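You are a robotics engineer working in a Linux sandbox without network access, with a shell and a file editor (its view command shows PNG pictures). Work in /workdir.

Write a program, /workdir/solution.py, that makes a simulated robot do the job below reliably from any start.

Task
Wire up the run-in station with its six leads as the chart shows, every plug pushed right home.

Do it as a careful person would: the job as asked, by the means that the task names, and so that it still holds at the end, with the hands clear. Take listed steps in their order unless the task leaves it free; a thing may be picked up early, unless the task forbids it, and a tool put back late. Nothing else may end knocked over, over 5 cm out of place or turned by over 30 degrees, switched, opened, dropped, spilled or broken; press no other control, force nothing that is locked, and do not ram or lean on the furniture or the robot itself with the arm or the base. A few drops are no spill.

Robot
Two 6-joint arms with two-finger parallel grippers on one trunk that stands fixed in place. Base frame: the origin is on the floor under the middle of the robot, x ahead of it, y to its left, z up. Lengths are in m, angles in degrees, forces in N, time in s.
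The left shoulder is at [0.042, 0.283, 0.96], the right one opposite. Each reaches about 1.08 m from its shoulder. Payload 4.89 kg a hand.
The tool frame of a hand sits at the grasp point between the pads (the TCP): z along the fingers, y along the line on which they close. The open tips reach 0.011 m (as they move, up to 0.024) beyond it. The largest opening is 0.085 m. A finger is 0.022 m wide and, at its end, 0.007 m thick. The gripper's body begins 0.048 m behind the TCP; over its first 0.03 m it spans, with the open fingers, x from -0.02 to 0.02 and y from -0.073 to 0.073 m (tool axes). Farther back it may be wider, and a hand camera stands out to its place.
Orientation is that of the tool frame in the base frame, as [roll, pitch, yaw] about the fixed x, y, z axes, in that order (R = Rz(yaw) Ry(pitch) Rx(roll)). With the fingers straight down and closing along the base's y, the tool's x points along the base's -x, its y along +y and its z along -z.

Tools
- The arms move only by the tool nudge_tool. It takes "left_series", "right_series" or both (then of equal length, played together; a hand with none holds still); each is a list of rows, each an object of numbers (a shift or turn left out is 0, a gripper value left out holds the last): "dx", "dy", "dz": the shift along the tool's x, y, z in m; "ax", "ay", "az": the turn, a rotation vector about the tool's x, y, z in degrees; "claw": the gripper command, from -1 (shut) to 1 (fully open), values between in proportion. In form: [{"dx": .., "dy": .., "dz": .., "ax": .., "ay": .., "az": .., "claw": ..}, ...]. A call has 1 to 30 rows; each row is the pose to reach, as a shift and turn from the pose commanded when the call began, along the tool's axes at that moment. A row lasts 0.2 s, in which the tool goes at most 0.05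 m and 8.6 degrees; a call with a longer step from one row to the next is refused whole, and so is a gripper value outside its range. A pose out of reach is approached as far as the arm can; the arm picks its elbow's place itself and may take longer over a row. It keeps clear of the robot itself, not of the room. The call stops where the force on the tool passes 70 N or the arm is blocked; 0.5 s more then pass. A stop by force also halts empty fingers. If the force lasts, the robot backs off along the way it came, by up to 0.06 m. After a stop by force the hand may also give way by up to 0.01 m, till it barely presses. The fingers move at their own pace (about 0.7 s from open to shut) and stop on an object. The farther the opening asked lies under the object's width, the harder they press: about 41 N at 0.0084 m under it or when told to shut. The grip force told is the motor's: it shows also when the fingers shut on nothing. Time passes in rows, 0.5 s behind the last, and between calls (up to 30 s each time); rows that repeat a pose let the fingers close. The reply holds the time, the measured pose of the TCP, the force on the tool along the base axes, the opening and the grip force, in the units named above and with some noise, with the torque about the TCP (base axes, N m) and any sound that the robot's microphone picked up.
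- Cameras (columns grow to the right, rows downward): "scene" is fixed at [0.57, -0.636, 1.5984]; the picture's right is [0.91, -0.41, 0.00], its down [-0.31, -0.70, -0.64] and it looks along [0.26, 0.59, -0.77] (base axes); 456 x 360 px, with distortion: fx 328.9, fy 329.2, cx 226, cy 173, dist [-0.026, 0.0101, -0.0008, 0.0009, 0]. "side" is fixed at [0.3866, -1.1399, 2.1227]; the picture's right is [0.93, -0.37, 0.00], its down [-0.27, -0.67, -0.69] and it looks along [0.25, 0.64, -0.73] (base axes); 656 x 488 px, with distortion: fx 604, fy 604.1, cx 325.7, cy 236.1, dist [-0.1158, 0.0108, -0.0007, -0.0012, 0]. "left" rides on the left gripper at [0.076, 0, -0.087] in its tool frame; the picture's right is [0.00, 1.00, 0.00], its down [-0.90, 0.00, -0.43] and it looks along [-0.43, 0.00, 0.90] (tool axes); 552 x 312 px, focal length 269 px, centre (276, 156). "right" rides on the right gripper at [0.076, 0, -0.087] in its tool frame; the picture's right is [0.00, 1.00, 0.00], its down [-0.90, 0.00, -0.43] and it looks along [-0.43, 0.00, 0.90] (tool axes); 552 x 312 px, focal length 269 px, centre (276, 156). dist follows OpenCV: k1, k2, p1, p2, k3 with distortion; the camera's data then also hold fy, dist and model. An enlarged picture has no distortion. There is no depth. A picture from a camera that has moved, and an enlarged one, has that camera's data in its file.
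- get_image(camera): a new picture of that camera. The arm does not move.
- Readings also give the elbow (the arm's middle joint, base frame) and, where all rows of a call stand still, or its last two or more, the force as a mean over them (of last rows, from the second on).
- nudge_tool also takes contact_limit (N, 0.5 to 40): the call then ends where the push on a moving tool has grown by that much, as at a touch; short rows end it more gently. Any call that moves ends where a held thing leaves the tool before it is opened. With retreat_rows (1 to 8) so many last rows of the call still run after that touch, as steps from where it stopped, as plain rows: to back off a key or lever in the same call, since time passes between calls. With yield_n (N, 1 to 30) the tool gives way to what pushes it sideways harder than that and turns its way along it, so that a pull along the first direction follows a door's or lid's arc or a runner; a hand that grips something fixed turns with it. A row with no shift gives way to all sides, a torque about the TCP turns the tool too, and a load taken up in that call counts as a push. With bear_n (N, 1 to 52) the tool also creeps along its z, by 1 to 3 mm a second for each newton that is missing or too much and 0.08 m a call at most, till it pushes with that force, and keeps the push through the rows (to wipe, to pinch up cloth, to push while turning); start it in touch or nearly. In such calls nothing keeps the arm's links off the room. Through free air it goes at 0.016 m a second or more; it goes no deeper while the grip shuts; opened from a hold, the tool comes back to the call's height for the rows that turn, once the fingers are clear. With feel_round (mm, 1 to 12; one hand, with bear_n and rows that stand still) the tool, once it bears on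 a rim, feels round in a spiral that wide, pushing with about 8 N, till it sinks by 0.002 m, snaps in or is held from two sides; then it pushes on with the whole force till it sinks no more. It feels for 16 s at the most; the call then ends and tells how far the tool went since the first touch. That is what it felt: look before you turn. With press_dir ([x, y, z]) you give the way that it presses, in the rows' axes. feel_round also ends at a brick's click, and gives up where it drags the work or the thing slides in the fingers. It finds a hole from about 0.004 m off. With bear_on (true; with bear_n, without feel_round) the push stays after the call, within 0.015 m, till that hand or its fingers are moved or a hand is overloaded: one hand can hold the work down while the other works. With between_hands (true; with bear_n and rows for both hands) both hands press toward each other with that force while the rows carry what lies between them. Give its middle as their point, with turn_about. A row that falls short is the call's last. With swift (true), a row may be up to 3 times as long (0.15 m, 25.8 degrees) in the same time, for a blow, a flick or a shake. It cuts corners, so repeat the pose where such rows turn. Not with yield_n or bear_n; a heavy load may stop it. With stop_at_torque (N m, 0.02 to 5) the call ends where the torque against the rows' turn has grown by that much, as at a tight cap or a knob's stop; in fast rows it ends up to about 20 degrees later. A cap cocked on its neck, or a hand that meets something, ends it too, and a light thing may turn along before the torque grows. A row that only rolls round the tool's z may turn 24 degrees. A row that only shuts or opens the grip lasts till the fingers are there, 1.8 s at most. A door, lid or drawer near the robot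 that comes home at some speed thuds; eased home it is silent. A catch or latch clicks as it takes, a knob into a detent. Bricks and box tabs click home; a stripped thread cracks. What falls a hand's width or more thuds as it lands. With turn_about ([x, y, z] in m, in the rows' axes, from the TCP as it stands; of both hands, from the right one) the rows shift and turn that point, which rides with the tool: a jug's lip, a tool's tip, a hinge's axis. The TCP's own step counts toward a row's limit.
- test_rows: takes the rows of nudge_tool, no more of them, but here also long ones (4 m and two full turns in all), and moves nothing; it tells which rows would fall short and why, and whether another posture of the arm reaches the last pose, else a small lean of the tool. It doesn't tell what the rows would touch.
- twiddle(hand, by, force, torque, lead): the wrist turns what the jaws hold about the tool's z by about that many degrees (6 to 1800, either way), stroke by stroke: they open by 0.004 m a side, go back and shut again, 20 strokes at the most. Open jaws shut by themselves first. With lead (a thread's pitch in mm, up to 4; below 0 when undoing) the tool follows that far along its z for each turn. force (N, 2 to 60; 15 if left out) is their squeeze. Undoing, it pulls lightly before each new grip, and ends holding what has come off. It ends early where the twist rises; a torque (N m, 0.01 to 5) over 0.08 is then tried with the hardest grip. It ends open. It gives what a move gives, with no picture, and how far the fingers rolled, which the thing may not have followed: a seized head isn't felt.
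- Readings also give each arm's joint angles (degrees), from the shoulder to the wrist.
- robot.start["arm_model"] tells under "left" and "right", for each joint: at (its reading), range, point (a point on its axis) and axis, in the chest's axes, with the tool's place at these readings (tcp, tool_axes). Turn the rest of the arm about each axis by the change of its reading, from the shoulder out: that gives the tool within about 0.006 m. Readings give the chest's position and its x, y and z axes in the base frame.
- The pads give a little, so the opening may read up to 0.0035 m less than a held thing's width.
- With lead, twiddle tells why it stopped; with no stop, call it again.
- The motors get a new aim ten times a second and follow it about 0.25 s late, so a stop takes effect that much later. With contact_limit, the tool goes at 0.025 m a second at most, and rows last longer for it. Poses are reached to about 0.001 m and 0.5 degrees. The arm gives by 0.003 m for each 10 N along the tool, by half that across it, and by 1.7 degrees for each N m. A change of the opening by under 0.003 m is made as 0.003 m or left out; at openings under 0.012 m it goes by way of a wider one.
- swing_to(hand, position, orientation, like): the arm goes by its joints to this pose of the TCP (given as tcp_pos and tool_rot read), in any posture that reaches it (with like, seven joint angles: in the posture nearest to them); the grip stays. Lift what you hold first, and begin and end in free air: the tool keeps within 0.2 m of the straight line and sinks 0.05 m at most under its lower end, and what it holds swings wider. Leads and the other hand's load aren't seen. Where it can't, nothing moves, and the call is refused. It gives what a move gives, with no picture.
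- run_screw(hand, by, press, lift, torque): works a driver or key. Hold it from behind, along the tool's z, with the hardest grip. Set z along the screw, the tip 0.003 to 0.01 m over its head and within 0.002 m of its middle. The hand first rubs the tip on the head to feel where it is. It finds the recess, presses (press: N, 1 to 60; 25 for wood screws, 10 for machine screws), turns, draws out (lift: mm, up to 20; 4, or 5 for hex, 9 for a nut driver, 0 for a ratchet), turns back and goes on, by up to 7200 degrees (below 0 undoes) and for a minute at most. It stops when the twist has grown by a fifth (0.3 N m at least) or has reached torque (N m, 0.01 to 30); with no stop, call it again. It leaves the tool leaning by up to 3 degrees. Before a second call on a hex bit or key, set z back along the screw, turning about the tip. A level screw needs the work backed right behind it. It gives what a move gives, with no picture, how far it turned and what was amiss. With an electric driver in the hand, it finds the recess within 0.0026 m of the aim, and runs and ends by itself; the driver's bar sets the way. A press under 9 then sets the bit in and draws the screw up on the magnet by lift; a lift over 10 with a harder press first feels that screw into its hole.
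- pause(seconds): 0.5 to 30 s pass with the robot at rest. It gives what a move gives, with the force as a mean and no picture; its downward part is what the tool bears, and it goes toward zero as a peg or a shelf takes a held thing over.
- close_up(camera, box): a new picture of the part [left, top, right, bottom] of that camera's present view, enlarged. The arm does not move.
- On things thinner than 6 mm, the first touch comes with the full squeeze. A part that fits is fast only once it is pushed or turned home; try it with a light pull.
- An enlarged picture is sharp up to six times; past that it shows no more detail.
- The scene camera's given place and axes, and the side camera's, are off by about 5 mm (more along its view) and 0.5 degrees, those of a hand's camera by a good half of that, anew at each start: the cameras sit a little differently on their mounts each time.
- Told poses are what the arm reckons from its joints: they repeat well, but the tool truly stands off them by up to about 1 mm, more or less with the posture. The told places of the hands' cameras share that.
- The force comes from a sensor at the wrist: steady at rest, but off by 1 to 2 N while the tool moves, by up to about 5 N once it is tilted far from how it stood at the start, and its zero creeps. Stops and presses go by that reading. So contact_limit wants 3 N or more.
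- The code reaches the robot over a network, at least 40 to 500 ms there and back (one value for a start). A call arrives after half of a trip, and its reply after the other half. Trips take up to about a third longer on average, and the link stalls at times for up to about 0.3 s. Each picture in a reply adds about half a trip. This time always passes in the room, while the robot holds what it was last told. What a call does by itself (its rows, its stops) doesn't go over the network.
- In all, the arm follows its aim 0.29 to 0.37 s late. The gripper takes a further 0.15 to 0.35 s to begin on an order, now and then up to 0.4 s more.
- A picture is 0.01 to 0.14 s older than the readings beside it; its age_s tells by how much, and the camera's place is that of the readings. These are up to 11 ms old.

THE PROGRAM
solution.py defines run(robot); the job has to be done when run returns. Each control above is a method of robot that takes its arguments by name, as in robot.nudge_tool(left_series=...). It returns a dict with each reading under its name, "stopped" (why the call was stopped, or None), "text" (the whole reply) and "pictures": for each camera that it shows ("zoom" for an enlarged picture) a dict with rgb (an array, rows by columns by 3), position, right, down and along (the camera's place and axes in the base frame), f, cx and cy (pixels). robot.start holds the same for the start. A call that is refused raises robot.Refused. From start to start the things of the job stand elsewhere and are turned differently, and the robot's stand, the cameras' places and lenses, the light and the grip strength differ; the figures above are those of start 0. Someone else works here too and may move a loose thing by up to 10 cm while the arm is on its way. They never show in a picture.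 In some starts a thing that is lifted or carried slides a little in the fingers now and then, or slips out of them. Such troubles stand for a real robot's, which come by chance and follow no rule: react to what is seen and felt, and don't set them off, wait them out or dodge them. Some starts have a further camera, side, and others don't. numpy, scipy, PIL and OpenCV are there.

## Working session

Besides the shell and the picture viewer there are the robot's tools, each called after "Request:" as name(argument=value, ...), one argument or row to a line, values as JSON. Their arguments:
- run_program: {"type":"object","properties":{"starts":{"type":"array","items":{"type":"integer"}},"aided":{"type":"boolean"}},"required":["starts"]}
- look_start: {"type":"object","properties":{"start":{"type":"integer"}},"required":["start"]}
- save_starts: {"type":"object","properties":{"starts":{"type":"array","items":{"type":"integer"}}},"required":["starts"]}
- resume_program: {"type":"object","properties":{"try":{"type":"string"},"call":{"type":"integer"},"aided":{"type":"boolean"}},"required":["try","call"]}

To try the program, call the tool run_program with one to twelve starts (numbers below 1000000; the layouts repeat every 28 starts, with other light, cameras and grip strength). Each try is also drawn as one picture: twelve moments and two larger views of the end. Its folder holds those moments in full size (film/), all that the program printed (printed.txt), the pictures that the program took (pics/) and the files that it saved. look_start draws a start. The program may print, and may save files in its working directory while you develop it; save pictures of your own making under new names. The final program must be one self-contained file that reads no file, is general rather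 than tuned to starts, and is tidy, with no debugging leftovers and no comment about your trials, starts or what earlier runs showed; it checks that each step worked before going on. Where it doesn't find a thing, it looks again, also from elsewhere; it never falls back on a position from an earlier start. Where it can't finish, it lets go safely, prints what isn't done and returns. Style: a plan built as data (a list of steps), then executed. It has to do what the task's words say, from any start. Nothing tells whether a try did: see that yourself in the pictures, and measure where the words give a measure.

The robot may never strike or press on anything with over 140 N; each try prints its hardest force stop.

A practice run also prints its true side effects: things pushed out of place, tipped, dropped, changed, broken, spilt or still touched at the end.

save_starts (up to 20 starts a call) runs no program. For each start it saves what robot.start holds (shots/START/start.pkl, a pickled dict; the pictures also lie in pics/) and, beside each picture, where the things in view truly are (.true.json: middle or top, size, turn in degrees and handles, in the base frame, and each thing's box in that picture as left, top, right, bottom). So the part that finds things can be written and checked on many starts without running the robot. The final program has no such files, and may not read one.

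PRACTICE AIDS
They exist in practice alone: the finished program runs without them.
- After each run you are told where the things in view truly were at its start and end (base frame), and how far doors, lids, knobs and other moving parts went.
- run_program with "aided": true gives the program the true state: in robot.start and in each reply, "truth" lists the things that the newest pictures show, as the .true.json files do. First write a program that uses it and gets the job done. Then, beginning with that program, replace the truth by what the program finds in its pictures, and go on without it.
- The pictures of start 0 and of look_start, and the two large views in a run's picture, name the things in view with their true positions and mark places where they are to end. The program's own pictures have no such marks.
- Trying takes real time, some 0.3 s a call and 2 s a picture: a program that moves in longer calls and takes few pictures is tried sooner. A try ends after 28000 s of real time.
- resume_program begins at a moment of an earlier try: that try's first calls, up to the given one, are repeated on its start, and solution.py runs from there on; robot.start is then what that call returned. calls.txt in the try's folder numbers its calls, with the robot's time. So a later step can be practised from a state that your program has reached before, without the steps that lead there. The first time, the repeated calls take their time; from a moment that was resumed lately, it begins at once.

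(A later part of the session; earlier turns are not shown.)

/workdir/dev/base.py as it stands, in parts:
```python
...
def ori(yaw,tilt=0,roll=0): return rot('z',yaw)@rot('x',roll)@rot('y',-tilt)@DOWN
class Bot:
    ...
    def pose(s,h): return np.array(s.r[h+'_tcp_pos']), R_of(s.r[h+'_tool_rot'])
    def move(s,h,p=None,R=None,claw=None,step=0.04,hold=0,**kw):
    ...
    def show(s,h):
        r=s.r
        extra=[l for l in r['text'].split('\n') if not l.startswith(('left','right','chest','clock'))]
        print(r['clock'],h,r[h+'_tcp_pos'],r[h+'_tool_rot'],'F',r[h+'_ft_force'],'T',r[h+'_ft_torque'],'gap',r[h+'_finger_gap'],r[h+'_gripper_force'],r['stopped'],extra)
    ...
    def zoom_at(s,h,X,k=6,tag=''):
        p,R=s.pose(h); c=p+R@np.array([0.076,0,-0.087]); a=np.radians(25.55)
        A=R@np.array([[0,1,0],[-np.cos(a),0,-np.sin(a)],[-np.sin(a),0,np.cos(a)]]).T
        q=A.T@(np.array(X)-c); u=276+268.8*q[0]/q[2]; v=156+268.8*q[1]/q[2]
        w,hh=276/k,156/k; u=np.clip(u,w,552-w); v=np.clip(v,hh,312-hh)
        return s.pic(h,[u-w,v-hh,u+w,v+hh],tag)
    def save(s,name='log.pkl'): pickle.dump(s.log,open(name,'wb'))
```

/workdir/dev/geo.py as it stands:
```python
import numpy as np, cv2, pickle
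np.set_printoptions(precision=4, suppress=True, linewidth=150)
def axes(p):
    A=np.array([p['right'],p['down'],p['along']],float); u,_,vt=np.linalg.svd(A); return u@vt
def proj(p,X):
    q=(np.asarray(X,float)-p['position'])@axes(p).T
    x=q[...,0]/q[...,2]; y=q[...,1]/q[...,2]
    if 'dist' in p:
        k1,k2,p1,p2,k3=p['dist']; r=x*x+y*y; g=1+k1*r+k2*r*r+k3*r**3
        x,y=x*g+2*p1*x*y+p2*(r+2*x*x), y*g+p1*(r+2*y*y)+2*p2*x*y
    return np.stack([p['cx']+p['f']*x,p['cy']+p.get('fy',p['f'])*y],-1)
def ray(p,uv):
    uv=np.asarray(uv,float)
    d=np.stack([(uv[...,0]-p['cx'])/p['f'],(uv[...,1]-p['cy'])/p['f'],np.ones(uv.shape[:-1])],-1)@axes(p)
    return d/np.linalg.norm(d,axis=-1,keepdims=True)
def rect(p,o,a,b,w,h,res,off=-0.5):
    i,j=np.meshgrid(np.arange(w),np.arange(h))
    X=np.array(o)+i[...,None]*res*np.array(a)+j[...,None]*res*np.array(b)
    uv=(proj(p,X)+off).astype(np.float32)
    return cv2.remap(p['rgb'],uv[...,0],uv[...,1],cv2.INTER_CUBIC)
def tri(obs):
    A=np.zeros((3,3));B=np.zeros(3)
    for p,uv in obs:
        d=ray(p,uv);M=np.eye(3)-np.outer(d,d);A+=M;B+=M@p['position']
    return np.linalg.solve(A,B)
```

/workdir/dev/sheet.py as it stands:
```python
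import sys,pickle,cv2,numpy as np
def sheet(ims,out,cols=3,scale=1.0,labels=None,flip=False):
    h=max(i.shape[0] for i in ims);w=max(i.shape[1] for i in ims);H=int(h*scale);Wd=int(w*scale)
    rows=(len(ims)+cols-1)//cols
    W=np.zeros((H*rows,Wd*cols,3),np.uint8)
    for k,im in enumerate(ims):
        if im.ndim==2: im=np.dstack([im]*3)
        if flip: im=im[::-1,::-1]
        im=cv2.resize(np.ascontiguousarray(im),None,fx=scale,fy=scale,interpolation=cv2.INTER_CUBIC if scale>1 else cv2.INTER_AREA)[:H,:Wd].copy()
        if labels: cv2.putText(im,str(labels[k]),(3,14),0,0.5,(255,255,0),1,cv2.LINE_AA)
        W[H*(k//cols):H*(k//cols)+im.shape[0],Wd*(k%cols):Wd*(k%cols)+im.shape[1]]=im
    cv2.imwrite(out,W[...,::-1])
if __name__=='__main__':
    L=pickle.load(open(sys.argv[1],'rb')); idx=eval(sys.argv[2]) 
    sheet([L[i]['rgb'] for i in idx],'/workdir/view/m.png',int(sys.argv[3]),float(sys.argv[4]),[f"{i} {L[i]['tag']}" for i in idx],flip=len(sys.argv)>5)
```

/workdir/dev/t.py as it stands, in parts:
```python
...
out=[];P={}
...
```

```bash
cd /workdir && cat > dev/t2.py <<'E'
import pickle,sys,numpy as np,cv2
sys.path.insert(0,'dev')
from geo import *
from sheet import sheet
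from scipy.spatial.transform import Rotation as Rot
x=pickle.load(open('dev/ba.pkl','rb'));mt=x[32:80].reshape(8,6);st=x[:32].reshape(8,4)
DEV=[(.385,.086,.128,.064),(.285,.074,.1,.064),(.183,.09,.18,.064),(0,.236,.09,.064),(-.183,.09,.18,.064),(-.28,.064,.06,.064),(-.372,.08,.07,.064)]
ims=[]
for r,s,i in ((1,33,21),(1,33,12),(1,33,10),(1,33,1)):
    L=pickle.load(open(f'runs/010_start{s}/log.pkl','rb'))
    p=dict(L[i]); h=int(p['cam']=='right'); A=axes(p); m=mt[2*r+h]; c=p['position']+A.T@m[:3]; A=Rot.from_rotvec(m[3:]).as_matrix()@A
    p.update(position=c-st[2*r+h,:3]+[0,0,.002],right=A[0],down=A[1],along=A[2])
    im=cv2.resize(p['rgb'],None,fx=3,fy=3,interpolation=cv2.INTER_CUBIC)
    def line(P): cv2.polylines(im,[np.int32((proj(p,P)*3-.5)*16)],True,(255,0,255),1,cv2.LINE_AA,4)
    for u,w,d,hh in DEV:
        line([[0,u-w/2,hh],[d,u-w/2,hh],[d,u+w/2,hh],[0,u+w/2,hh]]); line([[0,u-w/2,0],[0,u-w/2,hh],[0,u+w/2,hh],[0,u+w/2,0]])
    a=np.linspace(0,6.28,24)
    for z in (.09,.145): line(np.c_[.03+.018*np.cos(a),-.28+.018*np.sin(a),0*a+z])
    ims.append(im)
sheet(ims,'view/m.png',2,.55,flip=True)
E
python dev/t2.py
cat > dev/e8.py <<'E'
def run(robot):
    b=Bot(robot); t0=time.time()
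    def tr(p,c,q):
        t=min([t for t in p['truth'] if t['name']==c+' lead plug'],key=lambda t:np.linalg.norm(np.array(t['centre'])[:2]-q[:2]))
        print('   TRUE',c,t['centre'],t['yaw'],t['tilt'],t['foot_top_z']); return np.array(t['centre'])
    b.move('right',[0.5,-0.5,1.15],ori(0))
    for h,c,q,lean,F in (('left','red',[0.859,0.322,0.751],0,6),('left','green',[0.862,0.181,0.751],0,6),('right','green',[0.876,-0.354,0.751],30,6),('right','blue',[0.855,-0.437,0.751],0,15)):
        q=np.array(q); R=ori(0,0,lean); tip=np.array([min(q[0],0.873),q[1],q[2]])
        b.move(h,tip-R[:,2]*0.024+[-0.05,0,0.17],R,claw=-1,hold=2)
        tr(b.zoom_at(h,q,2,'before'),c,q)
        b.move(h,tip-R[:,2]*0.024+[-0.05,0,0.02],R,step=0.02,hold=1)
        b.move(h,tip-R[:,2]*0.024+[0,0,0.012],R,step=0.01,hold=1,contact_limit=10)
        b.move(h,tip-R[:,2]*0.024+[0,0,-0.006],R,step=0.002,contact_limit=4)
        p,Q=b.pose(h)
        b.move(h,p-[0,0,F*0.0003],Q,hold=2)
        p2=p-[0,0,F*0.0003]
        d=Q.T@np.array([-0.05,0,-F*0.0003]); n=10
        b.r=robot.nudge_tool(**{h+'_series':[dict(dx=d[0]*(i+1)/n,dy=d[1]*(i+1)/n,dz=d[2]*(i+1)/n) for i in range(n)]},bear_n=F,press_dir=[float(v) for v in Q.T@np.array([0,0,-1.])]); b.show(h)
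        p,Q=b.pose(h); b.move(h,p+[0,0,0.17],R)
        tr(b.zoom_at(h,q,2,'after'),c,q)
        if h=='left' and c=='green': b.move(h,[0.5,0.5,1.15],ori(0))
    b.save()
    print('real',time.time()-t0)
E
cat dev/base.py dev/e8.py > solution.py
```

```text
(no output)
```

View /workdir/view/m.png

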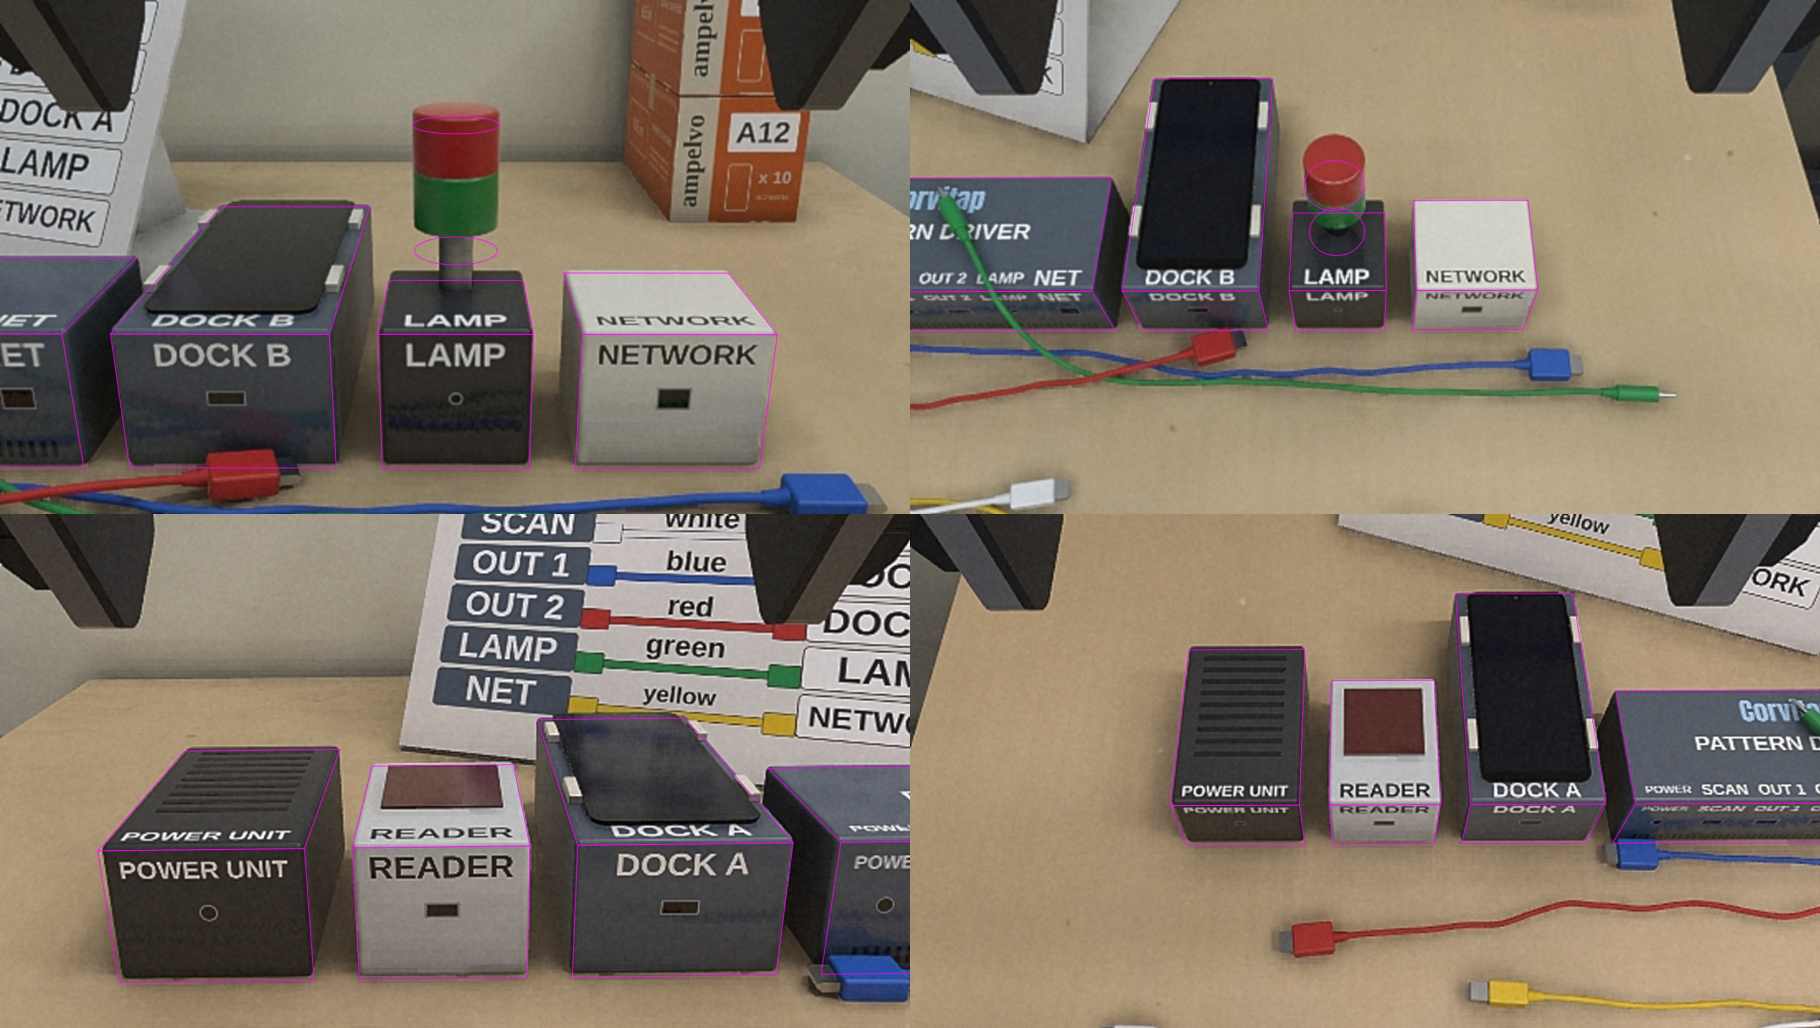

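Request:
run_program(
  starts=[0],
  aided=true,
)

```text
start 0: the program ran to its end; ended at 70 s after 38 calls; force stops 0; side effects: none; picture: runs/012_start0/film.png
truly, at the start (base frame, m): black station lead middle [0.689, 0.108, 0.743]; black lead plug middle [0.699, 0.373, 0.746], turned -2.0 degrees; black lead plug middle [0.678, -0.157, 0.746], turned 178.0 degrees; white station lead middle [0.78, 0.182, 0.742]; white lead plug middle [0.812, 0.446, 0.744], turned -7.0 degrees; white lead plug middle [0.747, -0.081, 0.744], turned 173.0 degrees; blue station lead middle [0.851, -0.172, 0.743]; blue lead plug middle [0.847, 0.094, 0.745], turned 1.0 degrees; blue lead plug middle [0.855, -0.437, 0.745], turned -179.0 degrees; red station lead middle [0.825, 0.058, 0.743]; red lead plug middle [0.859, 0.322, 0.745], turned -7.0 degrees; red lead plug middle [0.795, -0.206, 0.745], turned 173.0 degrees; green station lead middle [0.87, -0.087, 0.743]; green lead plug middle [0.862, 0.181, 0.745], turned 1.0 degrees; green lead plug middle [0.876, -0.354, 0.745], turned -179.0 degrees; yellow station lead middle [0.726, -0.096, 0.743]
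truly, at the end (base frame, m): black station lead middle [0.689, 0.108, 0.743]; black lead plug middle [0.699, 0.373, 0.746], turned -2.0 degrees; black lead plug middle [0.678, -0.157, 0.746], turned 178.0 degrees; white station lead middle [0.78, 0.182, 0.742]; white lead plug middle [0.812, 0.446, 0.744], turned -7.0 degrees; white lead plug middle [0.747, -0.081, 0.744], turned 173.0 degrees; blue station lead middle [0.84, -0.172, 0.743]; blue lead plug middle [0.844, 0.093, 0.745], turned 4.0 degrees; blue lead plug middle [0.818, -0.436, 0.745], turned 178.0 degrees; red station lead middle [0.82, 0.058, 0.743]; red lead plug middle [0.825, 0.323, 0.745], turned 3.0 degrees; red lead plug middle [0.795, -0.206, 0.745], turned 173.0 degrees; green station lead middle [0.855, -0.087, 0.744]; green lead plug middle [0.84, 0.179, 0.746], turned 15.0 degrees; green lead plug middle [0.847, -0.355, 0.746], turned 179.0 degrees; yellow station lead middle [0.726, -0.096, 0.743]
7, -0.14] gap 0.0 32.6 None []
   TRUE green [0.86, -0.355, 0.746] 2.0 90 [0.739, 0.752]
43.6 right [0.8229, -0.3658, 0.7922] [149.6, -0.1, -179.9] F [-1.6, 2.3, -0.2] T [-0.24, -0.19, -0.14] gap 0.0 32.8 None []
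46.7 right [0.8731, -0.366, 0.7837] [150.2, 0.0, -179.9] F [-1.9, 2.2, -0.9] T [-0.18, -0.21, -0.16] gap 0.0 32.3 None []
48.0 right [0.8729, -0.366, 0.7814] [150.2, 0.1, -179.9] F [-1.5, 2.2, -0.6] T [-0.19, -0.17, -0.12] gap 0.0 33.3 stopped in row 3 (right hand): the force on the tool changed by as much as was asked; the commanded pose now lies on the row's line, as far along as the tool got ["stopped in row 3 (right hand): the force on the tool changed by as much as was asked; the commanded pose now lies on the row's line, as far along as the tool got"]
49.3 right [0.8727, -0.3662, 0.7805] [150.2, 0.1, -179.9] F [-2.3, 2.2, -0.3] T [-0.2, -0.18, -0.14] gap 0.0 33.2 None []
52.0 right [0.8229, -0.3659, 0.7696] [150.0, 0.0, 179.9] F [-1.0, 2.4, 0.0] T [-0.25, -0.12, -0.1] gap 0.0 32.8 None []
53.7 right [0.8227, -0.3659, 0.9399] [150.1, 0.0, 179.9] F [-1.5, 2.3, -1.0] T [-0.17, -0.17, -0.13] gap 0.0 32.8 None []
   TRUE green [0.848, -0.355, 0.745] 179.0 90 [0.738, 0.753]
56.0 right [0.8059, -0.4366, 0.9449] [180.0, 0.0, -180.0] F [-0.1, 0.3, 0.0] T [-0.05, 0.0, 0.01] gap 0.0 33.4 None []
   TRUE blue [0.855, -0.435, 0.745] -166.0 90 [0.74, 0.751]
58.6 right [0.8048, -0.4367, 0.7952] [180.0, 0.0, -180.0] F [0.0, 0.1, 0.4] T [-0.02, 0.0, 0.0] gap 0.0 33.3 None []
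61.6 right [0.8544, -0.4372, 0.7868] [180.0, -0.1, -180.0] F [-0.4, 0.1, -0.2] T [-0.05, -0.03, 0.01] gap 0.0 33.1 None []
63.9 right [0.8551, -0.4375, 0.775] [180.0, 0.0, -180.0] F [-0.3, 0.1, 1.1] T [-0.01, 0.02, 0.01] gap 0.0 31.8 stopped in row 9 (right hand): the force on the tool changed by as much as was asked; the commanded pose now lies on the row's line, as far along as the tool got ["stopped in row 9 (right hand): the force on the tool changed by as much as was asked; the commanded pose now lies on the row's line, as far along as the tool got"]
65.3 right [0.855, -0.4375, 0.775] [180.0, 0.0, -180.0] F [-2.8, 0.5, 10.0] T [-0.03, 0.11, 0.01] gap 0.0 30.7 None []
68.0 right [0.8102, -0.4373, 0.7747] [-180.0, 1.2, 180.0] F [8.5, 0.1, 15.9] T [0.05, -0.24, 0.01] gap 0.0 30.8 None []
69.7 right [0.8086, -0.4376, 0.935] [180.0, -0.9, 179.9] F [0.1, 0.0, -0.1] T [-0.02, 0.03, 0.01] gap 0.0 32.6 None []
   TRUE blue [0.818, -0.436, 0.745] 178.0 90 [0.74, 0.751]
real 78.56693363189697
```

```bash
cd /workdir && cut -c1-135 runs/012_start0/printed.txt | head -22; python dev/sheet.py runs/012_start0/log.pkl "range(8)" 4 0.75 f
```

```text
2.1 right [0.4996, -0.5003, 1.1503] [179.7, 0.0, -180.0] F [0.4, 0.2, 0.3] T [-0.04, 0.07, 0.01] gap 0.0851 0.0 None []
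4.4 left [0.8095, 0.3225, 0.9447] [179.9, 0.0, 179.9] F [0.1, -0.3, 0.2] T [0.03, 0.02, 0.0] gap 0.0 33.3 None []
   TRUE red [0.859, 0.322, 0.745] -7.0 90 [0.74, 0.751]
7.1 left [0.8084, 0.321, 0.7948] [179.9, 0.0, 179.9] F [-0.1, 0.4, 0.1] T [-0.06, -0.01, 0.01] gap 0.0 33.4 None []
10.1 left [0.859, 0.3228, 0.7875] [179.9, 0.0, 179.9] F [-0.2, 0.3, 0.7] T [-0.07, -0.02, -0.01] gap 0.0 33.5 None []
12.6 left [0.8593, 0.3219, 0.7747] [-179.7, -0.1, -179.6] F [-0.4, 0.4, 1.6] T [-0.03, -0.03, 0.02] gap 0.0 33.4 stopped in row 10 (lef
13.9 left [0.8592, 0.3219, 0.7747] [-179.7, -0.1, -179.6] F [-1.7, 0.4, 5.1] T [-0.02, -0.03, 0.02] gap 0.0 31.5 None []
16.6 left [0.8102, 0.3218, 0.7749] [-179.7, 0.3, -179.6] F [3.5, -0.2, 6.3] T [-0.03, -0.08, 0.01] gap 0.0 31.3 None []
18.4 left [0.81, 0.3221, 0.9416] [-179.9, -0.4, 179.9] F [0.3, 0.2, 0.3] T [-0.03, 0.04, 0.0] gap 0.0 32.6 None []
   TRUE red [0.825, 0.323, 0.745] 3.0 90 [0.74, 0.751]
20.4 left [0.812, 0.1804, 0.9451] [-180.0, 0.0, -180.0] F [0.2, 0.5, 0.7] T [-0.07, 0.03, 0.01] gap 0.0 33.0 None []
   TRUE green [0.862, 0.181, 0.745] 1.0 90 [0.739, 0.752]
23.1 left [0.8125, 0.1818, 0.7948] [-180.0, 0.0, -180.0] F [0.1, 0.3, 0.9] T [-0.05, 0.02, 0.01] gap 0.0 32.4 None []
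26.0 left [0.8616, 0.1812, 0.7869] [-180.0, -0.1, -180.0] F [-0.2, 0.2, 0.1] T [-0.05, -0.02, 0.01] gap 0.0 33.0 None []
28.4 left [0.8623, 0.1812, 0.7745] [-180.0, 0.0, -180.0] F [0.3, 0.2, 1.1] T [-0.02, 0.07, 0.01] gap 0.0 32.9 stopped in row 9 (left ha
29.8 left [0.8626, 0.1812, 0.7745] [-180.0, 0.0, -180.0] F [0.0, 0.6, 4.3] T [-0.05, 0.06, 0.01] gap 0.0 30.9 None []
32.5 left [0.812, 0.1806, 0.7662] [-180.0, 0.0, -180.0] F [0.2, -0.3, 0.3] T [0.05, 0.03, 0.0] gap 0.0 32.5 None []
34.2 left [0.8112, 0.1808, 0.9354] [-180.0, 0.0, -180.0] F [0.1, 0.2, -0.4] T [-0.03, 0.01, -0.01] gap 0.0 33.3 None []
   TRUE green [0.847, 0.181, 0.745] -175.0 90 [0.739, 0.752]
37.7 left [0.4992, 0.4993, 1.1501] [-179.9, 0.1, -180.0] F [0.4, -0.1, 0.1] T [0.03, 0.05, 0.0] gap 0.0 33.2 None []
41.0 right [0.8225, -0.3658, 0.9412] [150.3, 0.1, 180.0] F [-1.5, 2.1, -0.8] T [-0.17, -0.17, -0.14] gap 0.0 32.6 None []
   TRUE green [0.86, -0.355, 0.746] 2.0 90 [0.739, 0.752]
```

View /workdir/view/m.png

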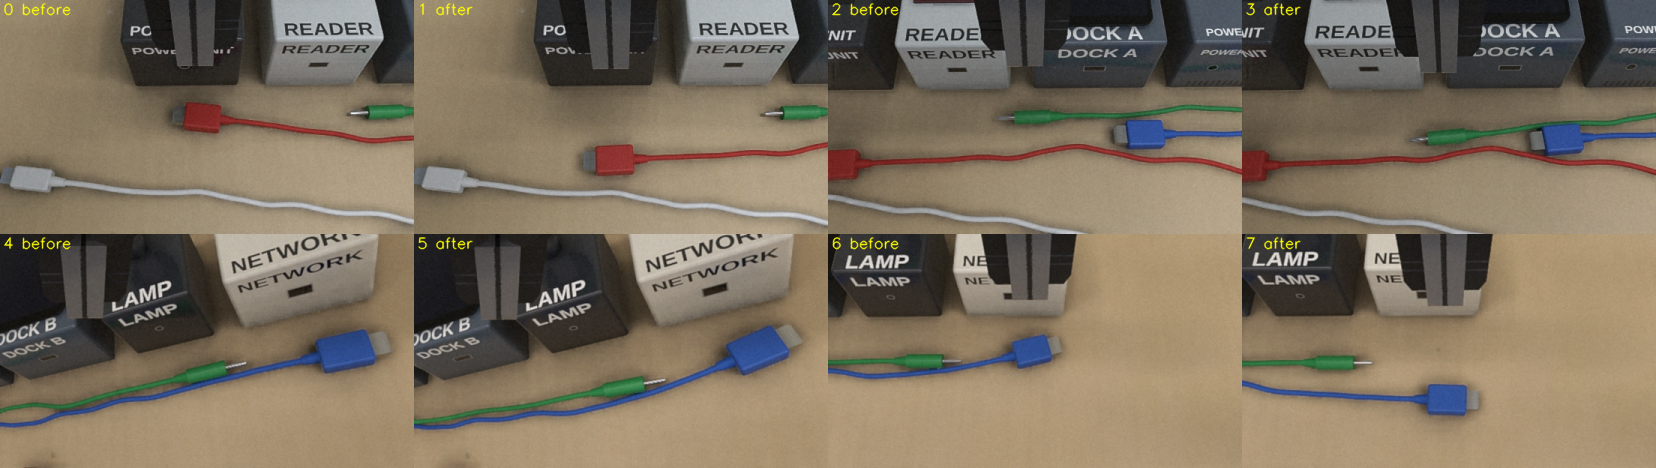

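```bash
cd /workdir && cat dev/t.py | head -40; python - <<'E'
import pickle,json,glob,numpy as np
P=pickle.load(open('dev/coarse.pkl','rb'))
st=pickle.load(open('shots/0/start.pkl','rb'))
print(json.dumps(st['arm_model']['left'])[:1500])
for s in range(28):
    T={}
    for f in glob.glob(f'shots/{s}/pics/*.true.json'):
        d=json.load(open(f)); d=d if isinstance(d,list) else d.get('things',d)
        for t in d:
            if 'plug' in t['name']: T[(t['name'][:3],tuple(t['centre']))]=t
    yaw,o=P[s]; c,sn=np.cos(np.radians(yaw)),np.sin(np.radians(yaw)); out=[]
    S=pickle.load(open(f'shots/{s}/start.pkl','rb'))
    X=np.array([[c*(t['centre'][0]-o[0])+sn*(t['centre'][1]-o[1]),-sn*(t['centre'][0]-o[0])+c*(t['centre'][1]-o[1])] for t in T.values()])
    for (n,_),t in T.items():
        h=t['foot_top_z'][1]-t['foot_top_z'][0]; nom={'bla':.014,'gre':.013,'whi':.009,'red':.011,'blu':.011,'yel':.012}[n]
        if abs(t['tilt']-90)>3 or h>nom+.003 or t['foot_top_z'][0]>.742: out.append(f"{n}:t{t['tilt']} z{t['foot_top_z']}")
    print(s,X.min(0).round(2),X.max(0).round(2),S['left_tcp_pos'],S['right_tcp_pos'],' '.join(out))
E
```

```text
from geo import *
from sheet import sheet
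import time,json
DEV=[(0.388,0.085,0.128,(50,50,52)),(0.287,0.074,0.10,(190,192,195)),(0.186,0.09,0.18,(80,90,105)),(0,0.24,0.09,(85,95,110)),(-0.182,0.09,0.18,(80,90,105)),(-0.278,0.06,0.06,(45,45,48)),(-0.368,0.078,0.07,(215,210,195))]
res=0.005
Y0,X0=0.46,0.20
def templ():
    T=np.zeros((int(0.21/res),int(0.92/res),3),np.float32); T[:]=(185,158,122)
    def box(y,w,x0,x1,c): T[int(round((X0-x1)/res)):int(round((X0-x0)/res)),int(round((Y0-y-w/2)/res)):int(round((Y0-y+w/2)/res))]=c
    for y,w,d,c in DEV: box(y,w,0,d,c)
    box(0.287,0.056,0.037,0.092,(105,45,45))
    for y in (0.186,-0.182): box(y,0.074,0.016,0.178,(25,25,30))
    return T
def feat(im):
    l=np.log(im.astype(np.float32)+20); g=l.mean(-1)
    f=np.dstack([g,2*(l[...,0]-l[...,2])])
    return f
T=feat(templ()); T=cv2.GaussianBlur(T,(0,0),1)
out=[];P={}
for s in range(28):
    d=pickle.load(open(f'../shots/{s}/start.pkl','rb')); t0=time.time()
    best=(-1,)
    for yaw in range(-75,76,3):
        a=np.radians(yaw); ex=np.array([np.cos(a),np.sin(a),0]); ey=np.array([-np.sin(a),np.cos(a),0])
        o=ex*1.4+ey*1.0+[0,0,0.803]
        p=d['pictures']['scene']
        im=rect(p,o,-ey,-ex,400,200,res)
        f=feat(im); m=im.max(-1)>0; f[~m]=f[m].mean(0)
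        S=cv2.matchTemplate(cv2.GaussianBlur(f,(0,0),1),T,cv2.TM_CCOEFF_NORMED)
        j,i=np.unravel_index(S.argmax(),S.shape)
        if S[j,i]>best[0]: best=(S[j,i],yaw,o-ey*(i*res+Y0)-ex*(j*res+X0),ex,ey)
    sc,yaw,o,ex,ey=best
    print(s,round(float(sc),2),yaw,o,round(time.time()-t0,1)); P[s]=(yaw,o)
    out.append(rect(p,o+ey*0.6+ex*0.22,-ey,-ex,460,190,0.0026))
pickle.dump(P,open('coarse.pkl','wb'))
sheet(out,'../view/m.png',4,1.0,list(range(28)))
{"at": [7.53, 17.09, 0.0, 80.12, 97.2, 90.0, 7.51], "range": [[-170.0, 170.0], [-95.0, 112.0], [0.0, 0.0], [2.0, 164.0], [-66.0, 273.0], [-170.0, 170.0], [-175.0, 175.0]], "point": [[0.06, 0.42, 0.0], [0.0419, 0.2832, 0.0], [0.0419, 0.2832, 0.0], [0.1829, 0.3967, 0.4062], [0.5685, 0.3457, 0.357], [0.5518, 0.2198, 0.357], [0.651, 0.2067, 0.257]], "axis": [[0.0, 0.0, -1.0], [0.1311, 0.9914, 0.0], [0.0, 0.0, 0.0], [0.1311, 0.9914, 0.0], [-0.1311, -0.9914, 0.0], [0.9914, -0.1311, -0.0002], [0.0002, -0.0001, 1.0]], "slides": [false, false, false, false, false, false, false], "tcp": [0.6509, 0.2067, 0.1149], "tool_axes": [[-1.0, 0.0004, 0.0002], [0.0004, 1.0, 0.0001], [-0.0002, 0.0001, -1.0]]}
0 [-0.22 -0.38] [-0.02  0.5 ] [0.6508, 0.2065, 1.075] [0.5092, -0.2338, 1.111] 
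1 [-0.17 -0.49] [-0.02  0.38] [0.5371, 0.3518, 1.0742] [0.5728, -0.2235, 1.0359] red:t92 z[0.74, 0.755]
2 [-0.19 -0.48] [-0.01  0.47] [0.559, -0.0412, 1.0418] [0.1527, -0.7952, 1.0844] 
3 [ 0.26 -0.1 ] [0.41 0.69] [0.5424, 0.142, 1.0278] [0.5126, -0.3285, 1.0657] gre:t84 z[0.74, 0.756]
4 [-0.21 -0.4 ] [-0.    0.44] [0.5448, 0.1318, 1.0343] [0.5877, -0.2736, 1.031] whi:t93 z[0.739, 0.755]
5 [-0.17 -0.49] [0.06 0.45] [0.5224, 0.204, 1.0996] [0.6727, -0.3045, 1.0882] red:t83 z[0.739, 0.756] gre:t90 z[0.805, 0.818]
6 [-0.21 -0.48] [-0.    0.44] [0.5745, 0.4387, 1.0865] [0.568, -0.1979, 1.0671] 
7 [-0.18 -0.35] [-0.01  0.51] [0.6602, 0.3058, 1.0204] [0.647, -0.3039, 1.0907] red:t89 z[0.74, 0.757] red:t92 z[0.74, 0.755]
8 [-0.23 -0.45] [-0.01  0.42] [0.6255, 0.1977, 1.0885] [0.6524, -0.4738, 1.04] blu:t90 z[0.74, 0.755] red:t90 z[0.74, 0.755]
9 [-0.22 -0.5 ] [-0.01  0.38] [0.594, 0.3094, 1.0205] [0.5667, -0.188, 1.0368] bla:t89 z[0.741, 0.758] blu:t90 z[0.74, 0.755]
10 [-0.19 -0.12] [0.02 0.84] [0.6107, 0.3638, 1.0271] [0.624, -0.1614, 1.0092] 
11 [-0.17 -0.48] [-0.01  0.49] [0.538, 0.1579, 1.1108] [0.6945, -0.3365, 1.0492] 
12 [-0.22 -0.47] [-0.02  0.44] [0.5792, 0.3815, 1.0832] [0.5996, -0.1539, 1.0054] red:t90 z[0.74, 0.755]
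13 [-0.17 -0.45] [-0.01  0.44] [0.6053, 0.2331, 1.0056] [0.5255, -0.1953, 1.0447] 
14 [-0.2  -0.46] [0.04 0.41] [0.5461, 0.1241, 1.061] [0.6358, -0.4439, 1.0591] whi:t89 z[0.806, 0.815]
15 [-0.23 -0.41] [-0.02  0.41] [0.6777, 0.3451, 1.0105] [0.5987, -0.2612, 1.0834] 
16 [-0.26 -0.41] [-0.02  0.44] [0.5412, 0.1457, 1.0509] [0.6182, -0.3792, 1.038] 
17 [-0.22 -0.32] [-0.    0.49] [0.554, 0.0855, 1.0907] [0.6124, -0.3165, 1.0334] 
18 [-0.22 -0.38] [-0.01  0.47] [0.5297, 0.1847, 1.0914] [0.6478, -0.3264, 1.0178] 
19 [-0.19 -0.45] [-0.01  0.44] [0.6584, 0.2755, 1.0484] [0.5781, -0.314, 1.0584] 
20 [-0.21 -0.47] [-0.02  0.48] [0.5008, 0.2517, 1.0816] [0.552, -0.2308, 1.0062] 
21 [ 0.21 -0.23] [0.44 0.53] [0.6078, 0.3846, 1.0404] [0.5483, -0.1175, 1.0835] 
22 [-0.18 -0.37] [-0.02  0.49] [0.6183, 0.1766, 1.0565] [0.5184, -0.2132, 1.0831] bla:t86 z[0.737, 0.757]
23 [-0.19 -0.37] [-0.    0.37] [0.4904, 0.4295, 1.0815] [0.5596, -0.034, 1.0133] 
24 [-0.22 -0.4 ] [-0.01  0.46] [0.6319, 0.2751, 1.0248] [0.5359, -0.1649, 1.0715] 
25 [-0.22 -0.39] [-0.01  0.37] [0.6008, 0.2647, 1.0333] [0.6627, -0.194, 1.0085] 
26 [-0.21 -0.49] [-0.    0.47] [0.5177, 0.2142, 1.0798] [0.6157, -0.2351, 1.0498] red:t93 z[0.74, 0.757]
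27 [-0.2  -0.39] [-0.04  0.49] [0.5786, 0.2944, 1.0616] [0.5429, -0.1389, 1.0065] whi:t91 z[0.747, 0.758] red:t90 z[0.74, 0.755]
```

```bash
mkdir -p /workdir/src && cd /workdir && cat > src/1_model.py <<'E'
"""Wire up the run-in station: six leads, twelve plugs, each pushed right home.

All work is planned in the station's frame: the origin lies on the table under
the middle of the driver's front, x points into the units, y to the left, z up.
A plug's frame lies in the middle of its body, with x toward its tip.
Lengths are in m, angles in degrees, forces in N.
"""
from collections import namedtuple
from functools import lru_cache
from itertools import product

import cv2
import numpy as np
from scipy.optimize import least_squares
from scipy.spatial.transform import Rotation

MM = 0.001

# ---------------------------------------------------------------- the station

Unit = namedtuple("Unit", "y width depth colour")
Shape = namedtuple("Shape", "length width height tip tip_width tip_height round")
Socket = namedtuple("Socket", "name lead y pale")

UNITS = {
    "POWER UNIT": Unit(0.385, 0.086, 0.130, (50, 50, 52)),
    "READER": Unit(0.285, 0.074, 0.100, (190, 192, 195)),
    "DOCK A": Unit(0.183, 0.090, 0.180, (80, 90, 105)),
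    "DRIVER": Unit(0.0, 0.236, 0.090, (85, 95, 110)),
    "DOCK B": Unit(-0.183, 0.090, 0.180, (80, 90, 105)),
    "LAMP": Unit(-0.280, 0.064, 0.070, (45, 45, 48)),
    "NETWORK": Unit(-0.372, 0.080, 0.070, (215, 210, 195)),
}
# The wiring chart, in the order of the driver's sockets: socket, lead, unit.
CHART = [
    ("POWER", "black", "POWER UNIT"),
    ("SCAN", "white", "READER"),
    ("OUT 1", "blue", "DOCK B"),
    ("OUT 2", "red", "DOCK A"),
    ("LAMP", "green", "LAMP"),
    ("NET", "yellow", "NETWORK"),
]
SHAPES = {
    "black": Shape(0.030, 0.0115, 0.0115, 0.009, 0.0055, 0.0055, True),
    "white": Shape(0.027, 0.016, 0.009, 0.009, 0.012, 0.0045, False),
    "blue": Shape(0.027, 0.021, 0.011, 0.009, 0.014, 0.0045, False),
    "red": Shape(0.027, 0.021, 0.011, 0.009, 0.014, 0.0045, False),
    "green": Shape(0.028, 0.0105, 0.0105, 0.014, 0.0035, 0.0035, True),
    "yellow": Shape(0.025, 0.014, 0.012, 0.013, 0.0117, 0.008, False),
}
TABLE_HEIGHT = 0.74
UNIT_HEIGHT = 0.066
SOCKET_HEIGHT = 0.034
SOCKET_PITCH = 0.038
RELIEF = 0.010          # the cone between a plug's body and its cable
CABLE = 0.004

DRIVER_SOCKETS = [Socket("DRIVER " + name, lead, (2.5 - i) * SOCKET_PITCH, False)
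                  for i, (name, lead, _) in enumerate(CHART)]
UNIT_SOCKETS = [Socket(unit, lead, UNITS[unit].y, min(UNITS[unit].colour) > 128)
                for _, lead, unit in CHART]
SOCKETS = DRIVER_SOCKETS + UNIT_SOCKETS


class Setback(Exception):
    """A step did not work out; the robot looks again and plans anew."""


# ------------------------------------------------------------------- geometry

def frame(position=(0, 0, 0), rotation=None):
    pose = np.eye(4)
    pose[:3, 3] = position
    if rotation is not None:
        pose[:3, :3] = rotation
    return pose


def turn(yaw=0.0, pitch=0.0, roll=0.0):
    return Rotation.from_euler("xyz", [roll, pitch, yaw], degrees=True).as_matrix()


def angles(pose):
    """Yaw, pitch and roll of a pose."""
    return Rotation.from_matrix(pose[:3, :3]).as_euler("xyz", degrees=True)[::-1]


def inverse(pose):
    return frame(-pose[:3, :3].T @ pose[:3, 3], pose[:3, :3].T)


def transform(pose, points):
    return np.asarray(points, float) @ pose[:3, :3].T + pose[:3, 3]


def shifted(pose, shift):
    return frame(shift) @ pose


def twist(vector):
    """The pose for a shift and a rotation vector in degrees."""
    return frame(vector[:3], Rotation.from_rotvec(vector[3:], degrees=True).as_matrix())


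def between(start, goal):
    """Shift and rotation vector that lead from start to goal, in start's axes."""
    step = inverse(start) @ goal
    return np.r_[step[:3, 3], Rotation.from_matrix(step[:3, :3]).as_rotvec(degrees=True)]


def course(start, goal, stride, swing):
    """Evenly spaced poses after start, up to goal."""
    step = between(start, goal)
    count = max(1, int(np.ceil(max(np.linalg.norm(step[:3]) / stride, np.linalg.norm(step[3:]) / swing))))
    return [start @ twist(step * (i + 1) / count) for i in range(count)]


def fingers_down(yaw=0.0, tilt=0.0, lean=0.0):
    """A tool facing along yaw, tilted back toward its camera and leaning to the right."""
    return turn(yaw) @ turn(roll=lean) @ turn(pitch=180 - tilt)


def ramp(value, low, high):
    return np.clip((value - low) / (high - low), 0, 1)


def mouth(socket):
    return np.array([0, socket.y, SOCKET_HEIGHT])


def seated(socket):
    """The pose of a plug that is home in this socket."""
    return frame(mouth(socket) - [SHAPES[socket.lead].length / 2, 0, 0])


def prism(front, back, width, height, is_round, taper=1.0):
    """Corner points of a box, cylinder or cone along x."""
    if is_round:
        around = np.linspace(0, 2 * np.pi, 20, endpoint=False)
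        ring = np.c_[np.cos(around), np.sin(around)]
    else:
        ring = np.array(list(product((-1, 1), repeat=2)))
    ring = ring * [width / 2, height / 2]
    return np.vstack([np.c_[np.full(len(ring), x), ring * scale] for x, scale in ((front, 1), (back, taper))])


@lru_cache(None)
def plug_parts(lead):
    """Body, relief and tip of a plug, as convex point sets in its frame."""
    shape = SHAPES[lead]
    half = shape.length / 2
    return (prism(half, -half, shape.width, shape.height, shape.round),
            prism(-half, -half - RELIEF, 0.0075, 0.0075, True, 0.7),
            prism(half + shape.tip, half, shape.tip_width, shape.tip_height, shape.round))


# -------------------------------------------------------------- the hand's body

CAMERA = frame([0.076, 0, -0.087], turn(pitch=-25.55) @ turn(yaw=90))
FOCAL = 269.0
PICTURE = np.array([552, 312])
FULL_GAP = 0.085
PAD_WIDTH = 0.022
PAD_THICKNESS = 0.0065


def fingertip(gap):
    """How far the fingertips stand out beyond the TCP at an opening."""
    return np.sqrt(0.055 ** 2 - (gap / 2 - 0.0075) ** 2) - 0.031


@lru_cache(64)
def hand_surface(gap):
    """Points on the outside of the gripper and its camera, in the tool frame."""
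    tip, half = fingertip(gap) / MM, gap / 2 / MM
    elbow_z, elbow_y = -62 - half * 2 / 3, 61 + half * 0.4
    knuckle = half + 28
    link = np.interp(-40, [elbow_z, tip - 46], [elbow_y, knuckle])
    # Tapered blocks in mm: z from and to, x from and to, half width at either z.
    blocks = [(tip, tip - 38, -11, 11, half + 6.5, half + 6.5),
              (tip - 6.5, tip - 39, -7.5, 7.5, half + 12.5, half + 12.5),
              (tip - 37, tip - 46, -13.5, 13.5, half + 13, knuckle),
              (tip - 46, -40, -13.5, 13.5, knuckle, link),
              (-40, elbow_z, -17.5, 17.5, link, elbow_y),
              (elbow_z, -100, -20, 20, elbow_y, 50),
              (-100, -200, -38, 38, 20, 20),
              (-100, -200, -25, 25, 38, 38),
              (-83, -120, -57, -33, 15, 15),
              (-83, -120, 30, 92, 25, 25)]
    points = []
    for z0, z1, x0, x1, y0, y1 in blocks:
        grid = np.stack(np.meshgrid(*(np.linspace(0, 1, int(size / 7) + 2)
                                      for size in (x1 - x0, 2 * max(y0, y1), z0 - z1))), -1).reshape(-1, 3)
        a, b, c = grid[(np.abs(grid - 0.5) > 0.499).any(1)].T
        points.append(np.c_[x0 + a * (x1 - x0), (2 * b - 1) * (y0 + c * (y1 - y0)), z0 + c * (z1 - z0)])
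    return np.vstack(points) * MM


def obstacles(plugged):
    """Boxes (low corner, high corner) for the units, the chart behind them and the plugs that are in."""
    boxes = [((0, u.y - u.width / 2, 0), (u.depth, u.y + u.width / 2, UNIT_HEIGHT)) for u in UNITS.values()]
    boxes += [((0.012, y - 0.043, 0), (0.18, y + 0.043, 0.080)) for y in (UNITS["DOCK A"].y, UNITS["DOCK B"].y)]
    boxes.append(((0.017, UNITS["LAMP"].y - 0.019, 0), (0.058, UNITS["LAMP"].y + 0.019, 0.160)))
    boxes.append(((0.15, -0.7, 0), (0.6, 0.7, 0.30)))
    for socket in plugged:
        shape = SHAPES[socket.lead]
        size = np.array([shape.length, shape.width / 2, shape.height / 2])
        boxes.append((mouth(socket) - size, mouth(socket) + size * [0, 1, 1]))
        boxes.append((mouth(socket) - [shape.length + 0.02, 0.003, 0.005], mouth(socket) + [0, 0.003, 0.003]))
    return np.array(boxes, float)


def clearance(pose, gap, boxes, most=0.03):
    """The least distance between the hand and the boxes (below zero where they overlap)."""
    points = transform(pose, hand_surface(round(float(gap), 3)))
    least = most
    near = ((boxes[:, 0] < points.max(0) + most) & (boxes[:, 1] > points.min(0) - most)).all(1)
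    for low, high in boxes[near]:
        out = np.maximum(low - points, points - high)
        least = min(least, (np.linalg.norm(np.maximum(out, 0), axis=1) + np.minimum(out.max(1), 0)).min())
    return least


def lowest(pose, gap):
    """The height of the hand's lowest point."""
    return (hand_surface(round(float(gap), 3)) @ pose[2, :3]).min() + pose[2, 3]


def spare_reach(side, pose):
    """How much farther an arm could stretch with its tool at this pose of the base frame."""
    sign = 1 if side == "left" else -1
    axis = pose[:3, 2]
    wrist = pose[:3, 3] - 0.2421 * axis - [0.06, 0.42 * sign, 0.96]
    radius = np.hypot(*wrist[:2])
    if radius < 0.25:
        return -1.0
    bearing = np.arctan2(wrist[1], wrist[0]) + sign * np.arcsin(0.1333 / radius)
    normal = np.array([-np.sin(bearing), np.cos(bearing), 0])
    link = np.cross(normal, axis)
    link /= -np.linalg.norm(link)
    if abs(np.degrees(np.arctan2(link @ pose[:3, 1], -link @ pose[:3, 0]))) > 168:
        return -1.0
    return 0.817 - np.linalg.norm(wrist + sign * 0.1333 * normal - 0.0997 * link)
E
python - <<'E'
exec(open('/workdir/src/1_model.py').read())
print(CAMERA.round(3), fingers_down().round(3), fingers_down(0,15)[:,2], fingers_down(0,0,20)[:,2])
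print([fingertip(g) for g in (0,.02,.034,.085)], len(hand_surface(.03)))
import pickle
L=pickle.load(open('/workdir/runs/010_start0/log.pkl','rb'))
for p in L:
    st=p['state'];h=p['cam']
    T=frame(st[h+'_tcp_pos'],Rotation.from_euler('xyz',st[h+'_tool_rot'],degrees=True).as_matrix())
    q=st[h+'_joint angles']; e=np.radians(q[3])
    print(h,round(spare_reach(h,T),4),round(.817-np.sqrt(.425**2+.392**2+2*.425*.392*np.cos(e)),4),q[6])
import time;B=obstacles(SOCKETS);t=time.time()
for i in range(100): c=clearance(frame([-.03,0,.056],fingers_down(0,15)),.026,B)
print(c,time.time()-t)
E
```

```text
[[ 0.    -0.902 -0.431  0.076]
 [ 1.     0.     0.     0.   ]
 [ 0.    -0.431  0.902 -0.087]
 [ 0.     0.     0.     1.   ]] [[-1.  0.  0.]
 [ 0.  1.  0.]
 [-0.  0. -1.]] [ 0.25881905  0.         -0.96592583] [ 1.22464680e-16  3.42020143e-01 -9.39692621e-01]
[np.float64(0.023486236794258417), np.float64(0.023943152439589777), np.float64(0.023173332923127406), np.float64(0.011426406871192847)] 3656
left 0.1105 0.1107 -1.3
left 0.1105 0.1107 -1.3
left 0.0497 0.0499 4.3
left 0.0497 0.0499 4.3
left 0.0498 0.0504 4.3
left 0.1356 0.1363 23.5
left 0.1851 0.1853 -4.0
left 0.0401 0.0406 40.4
left 0.1992 0.1991 14.4
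left 0.2661 0.2666 4.7
left 0.4058 0.4063 5.2
right 0.1094 0.1096 -1.4
right 0.1094 0.1096 -1.4
right 0.0681 0.0682 -3.8
right 0.0681 0.0682 -3.8
right 0.0679 0.0685 -3.8
right 0.1971 0.1972 16.6
right 0.2352 0.2358 -11.1
right 0.1006 0.1012 33.3
right 0.2444 0.2444 6.7
right 0.2927 0.2934 -3.8
right 0.4356 0.4361 -4.1
-0.004992418065369993 0.35441112518310547
```

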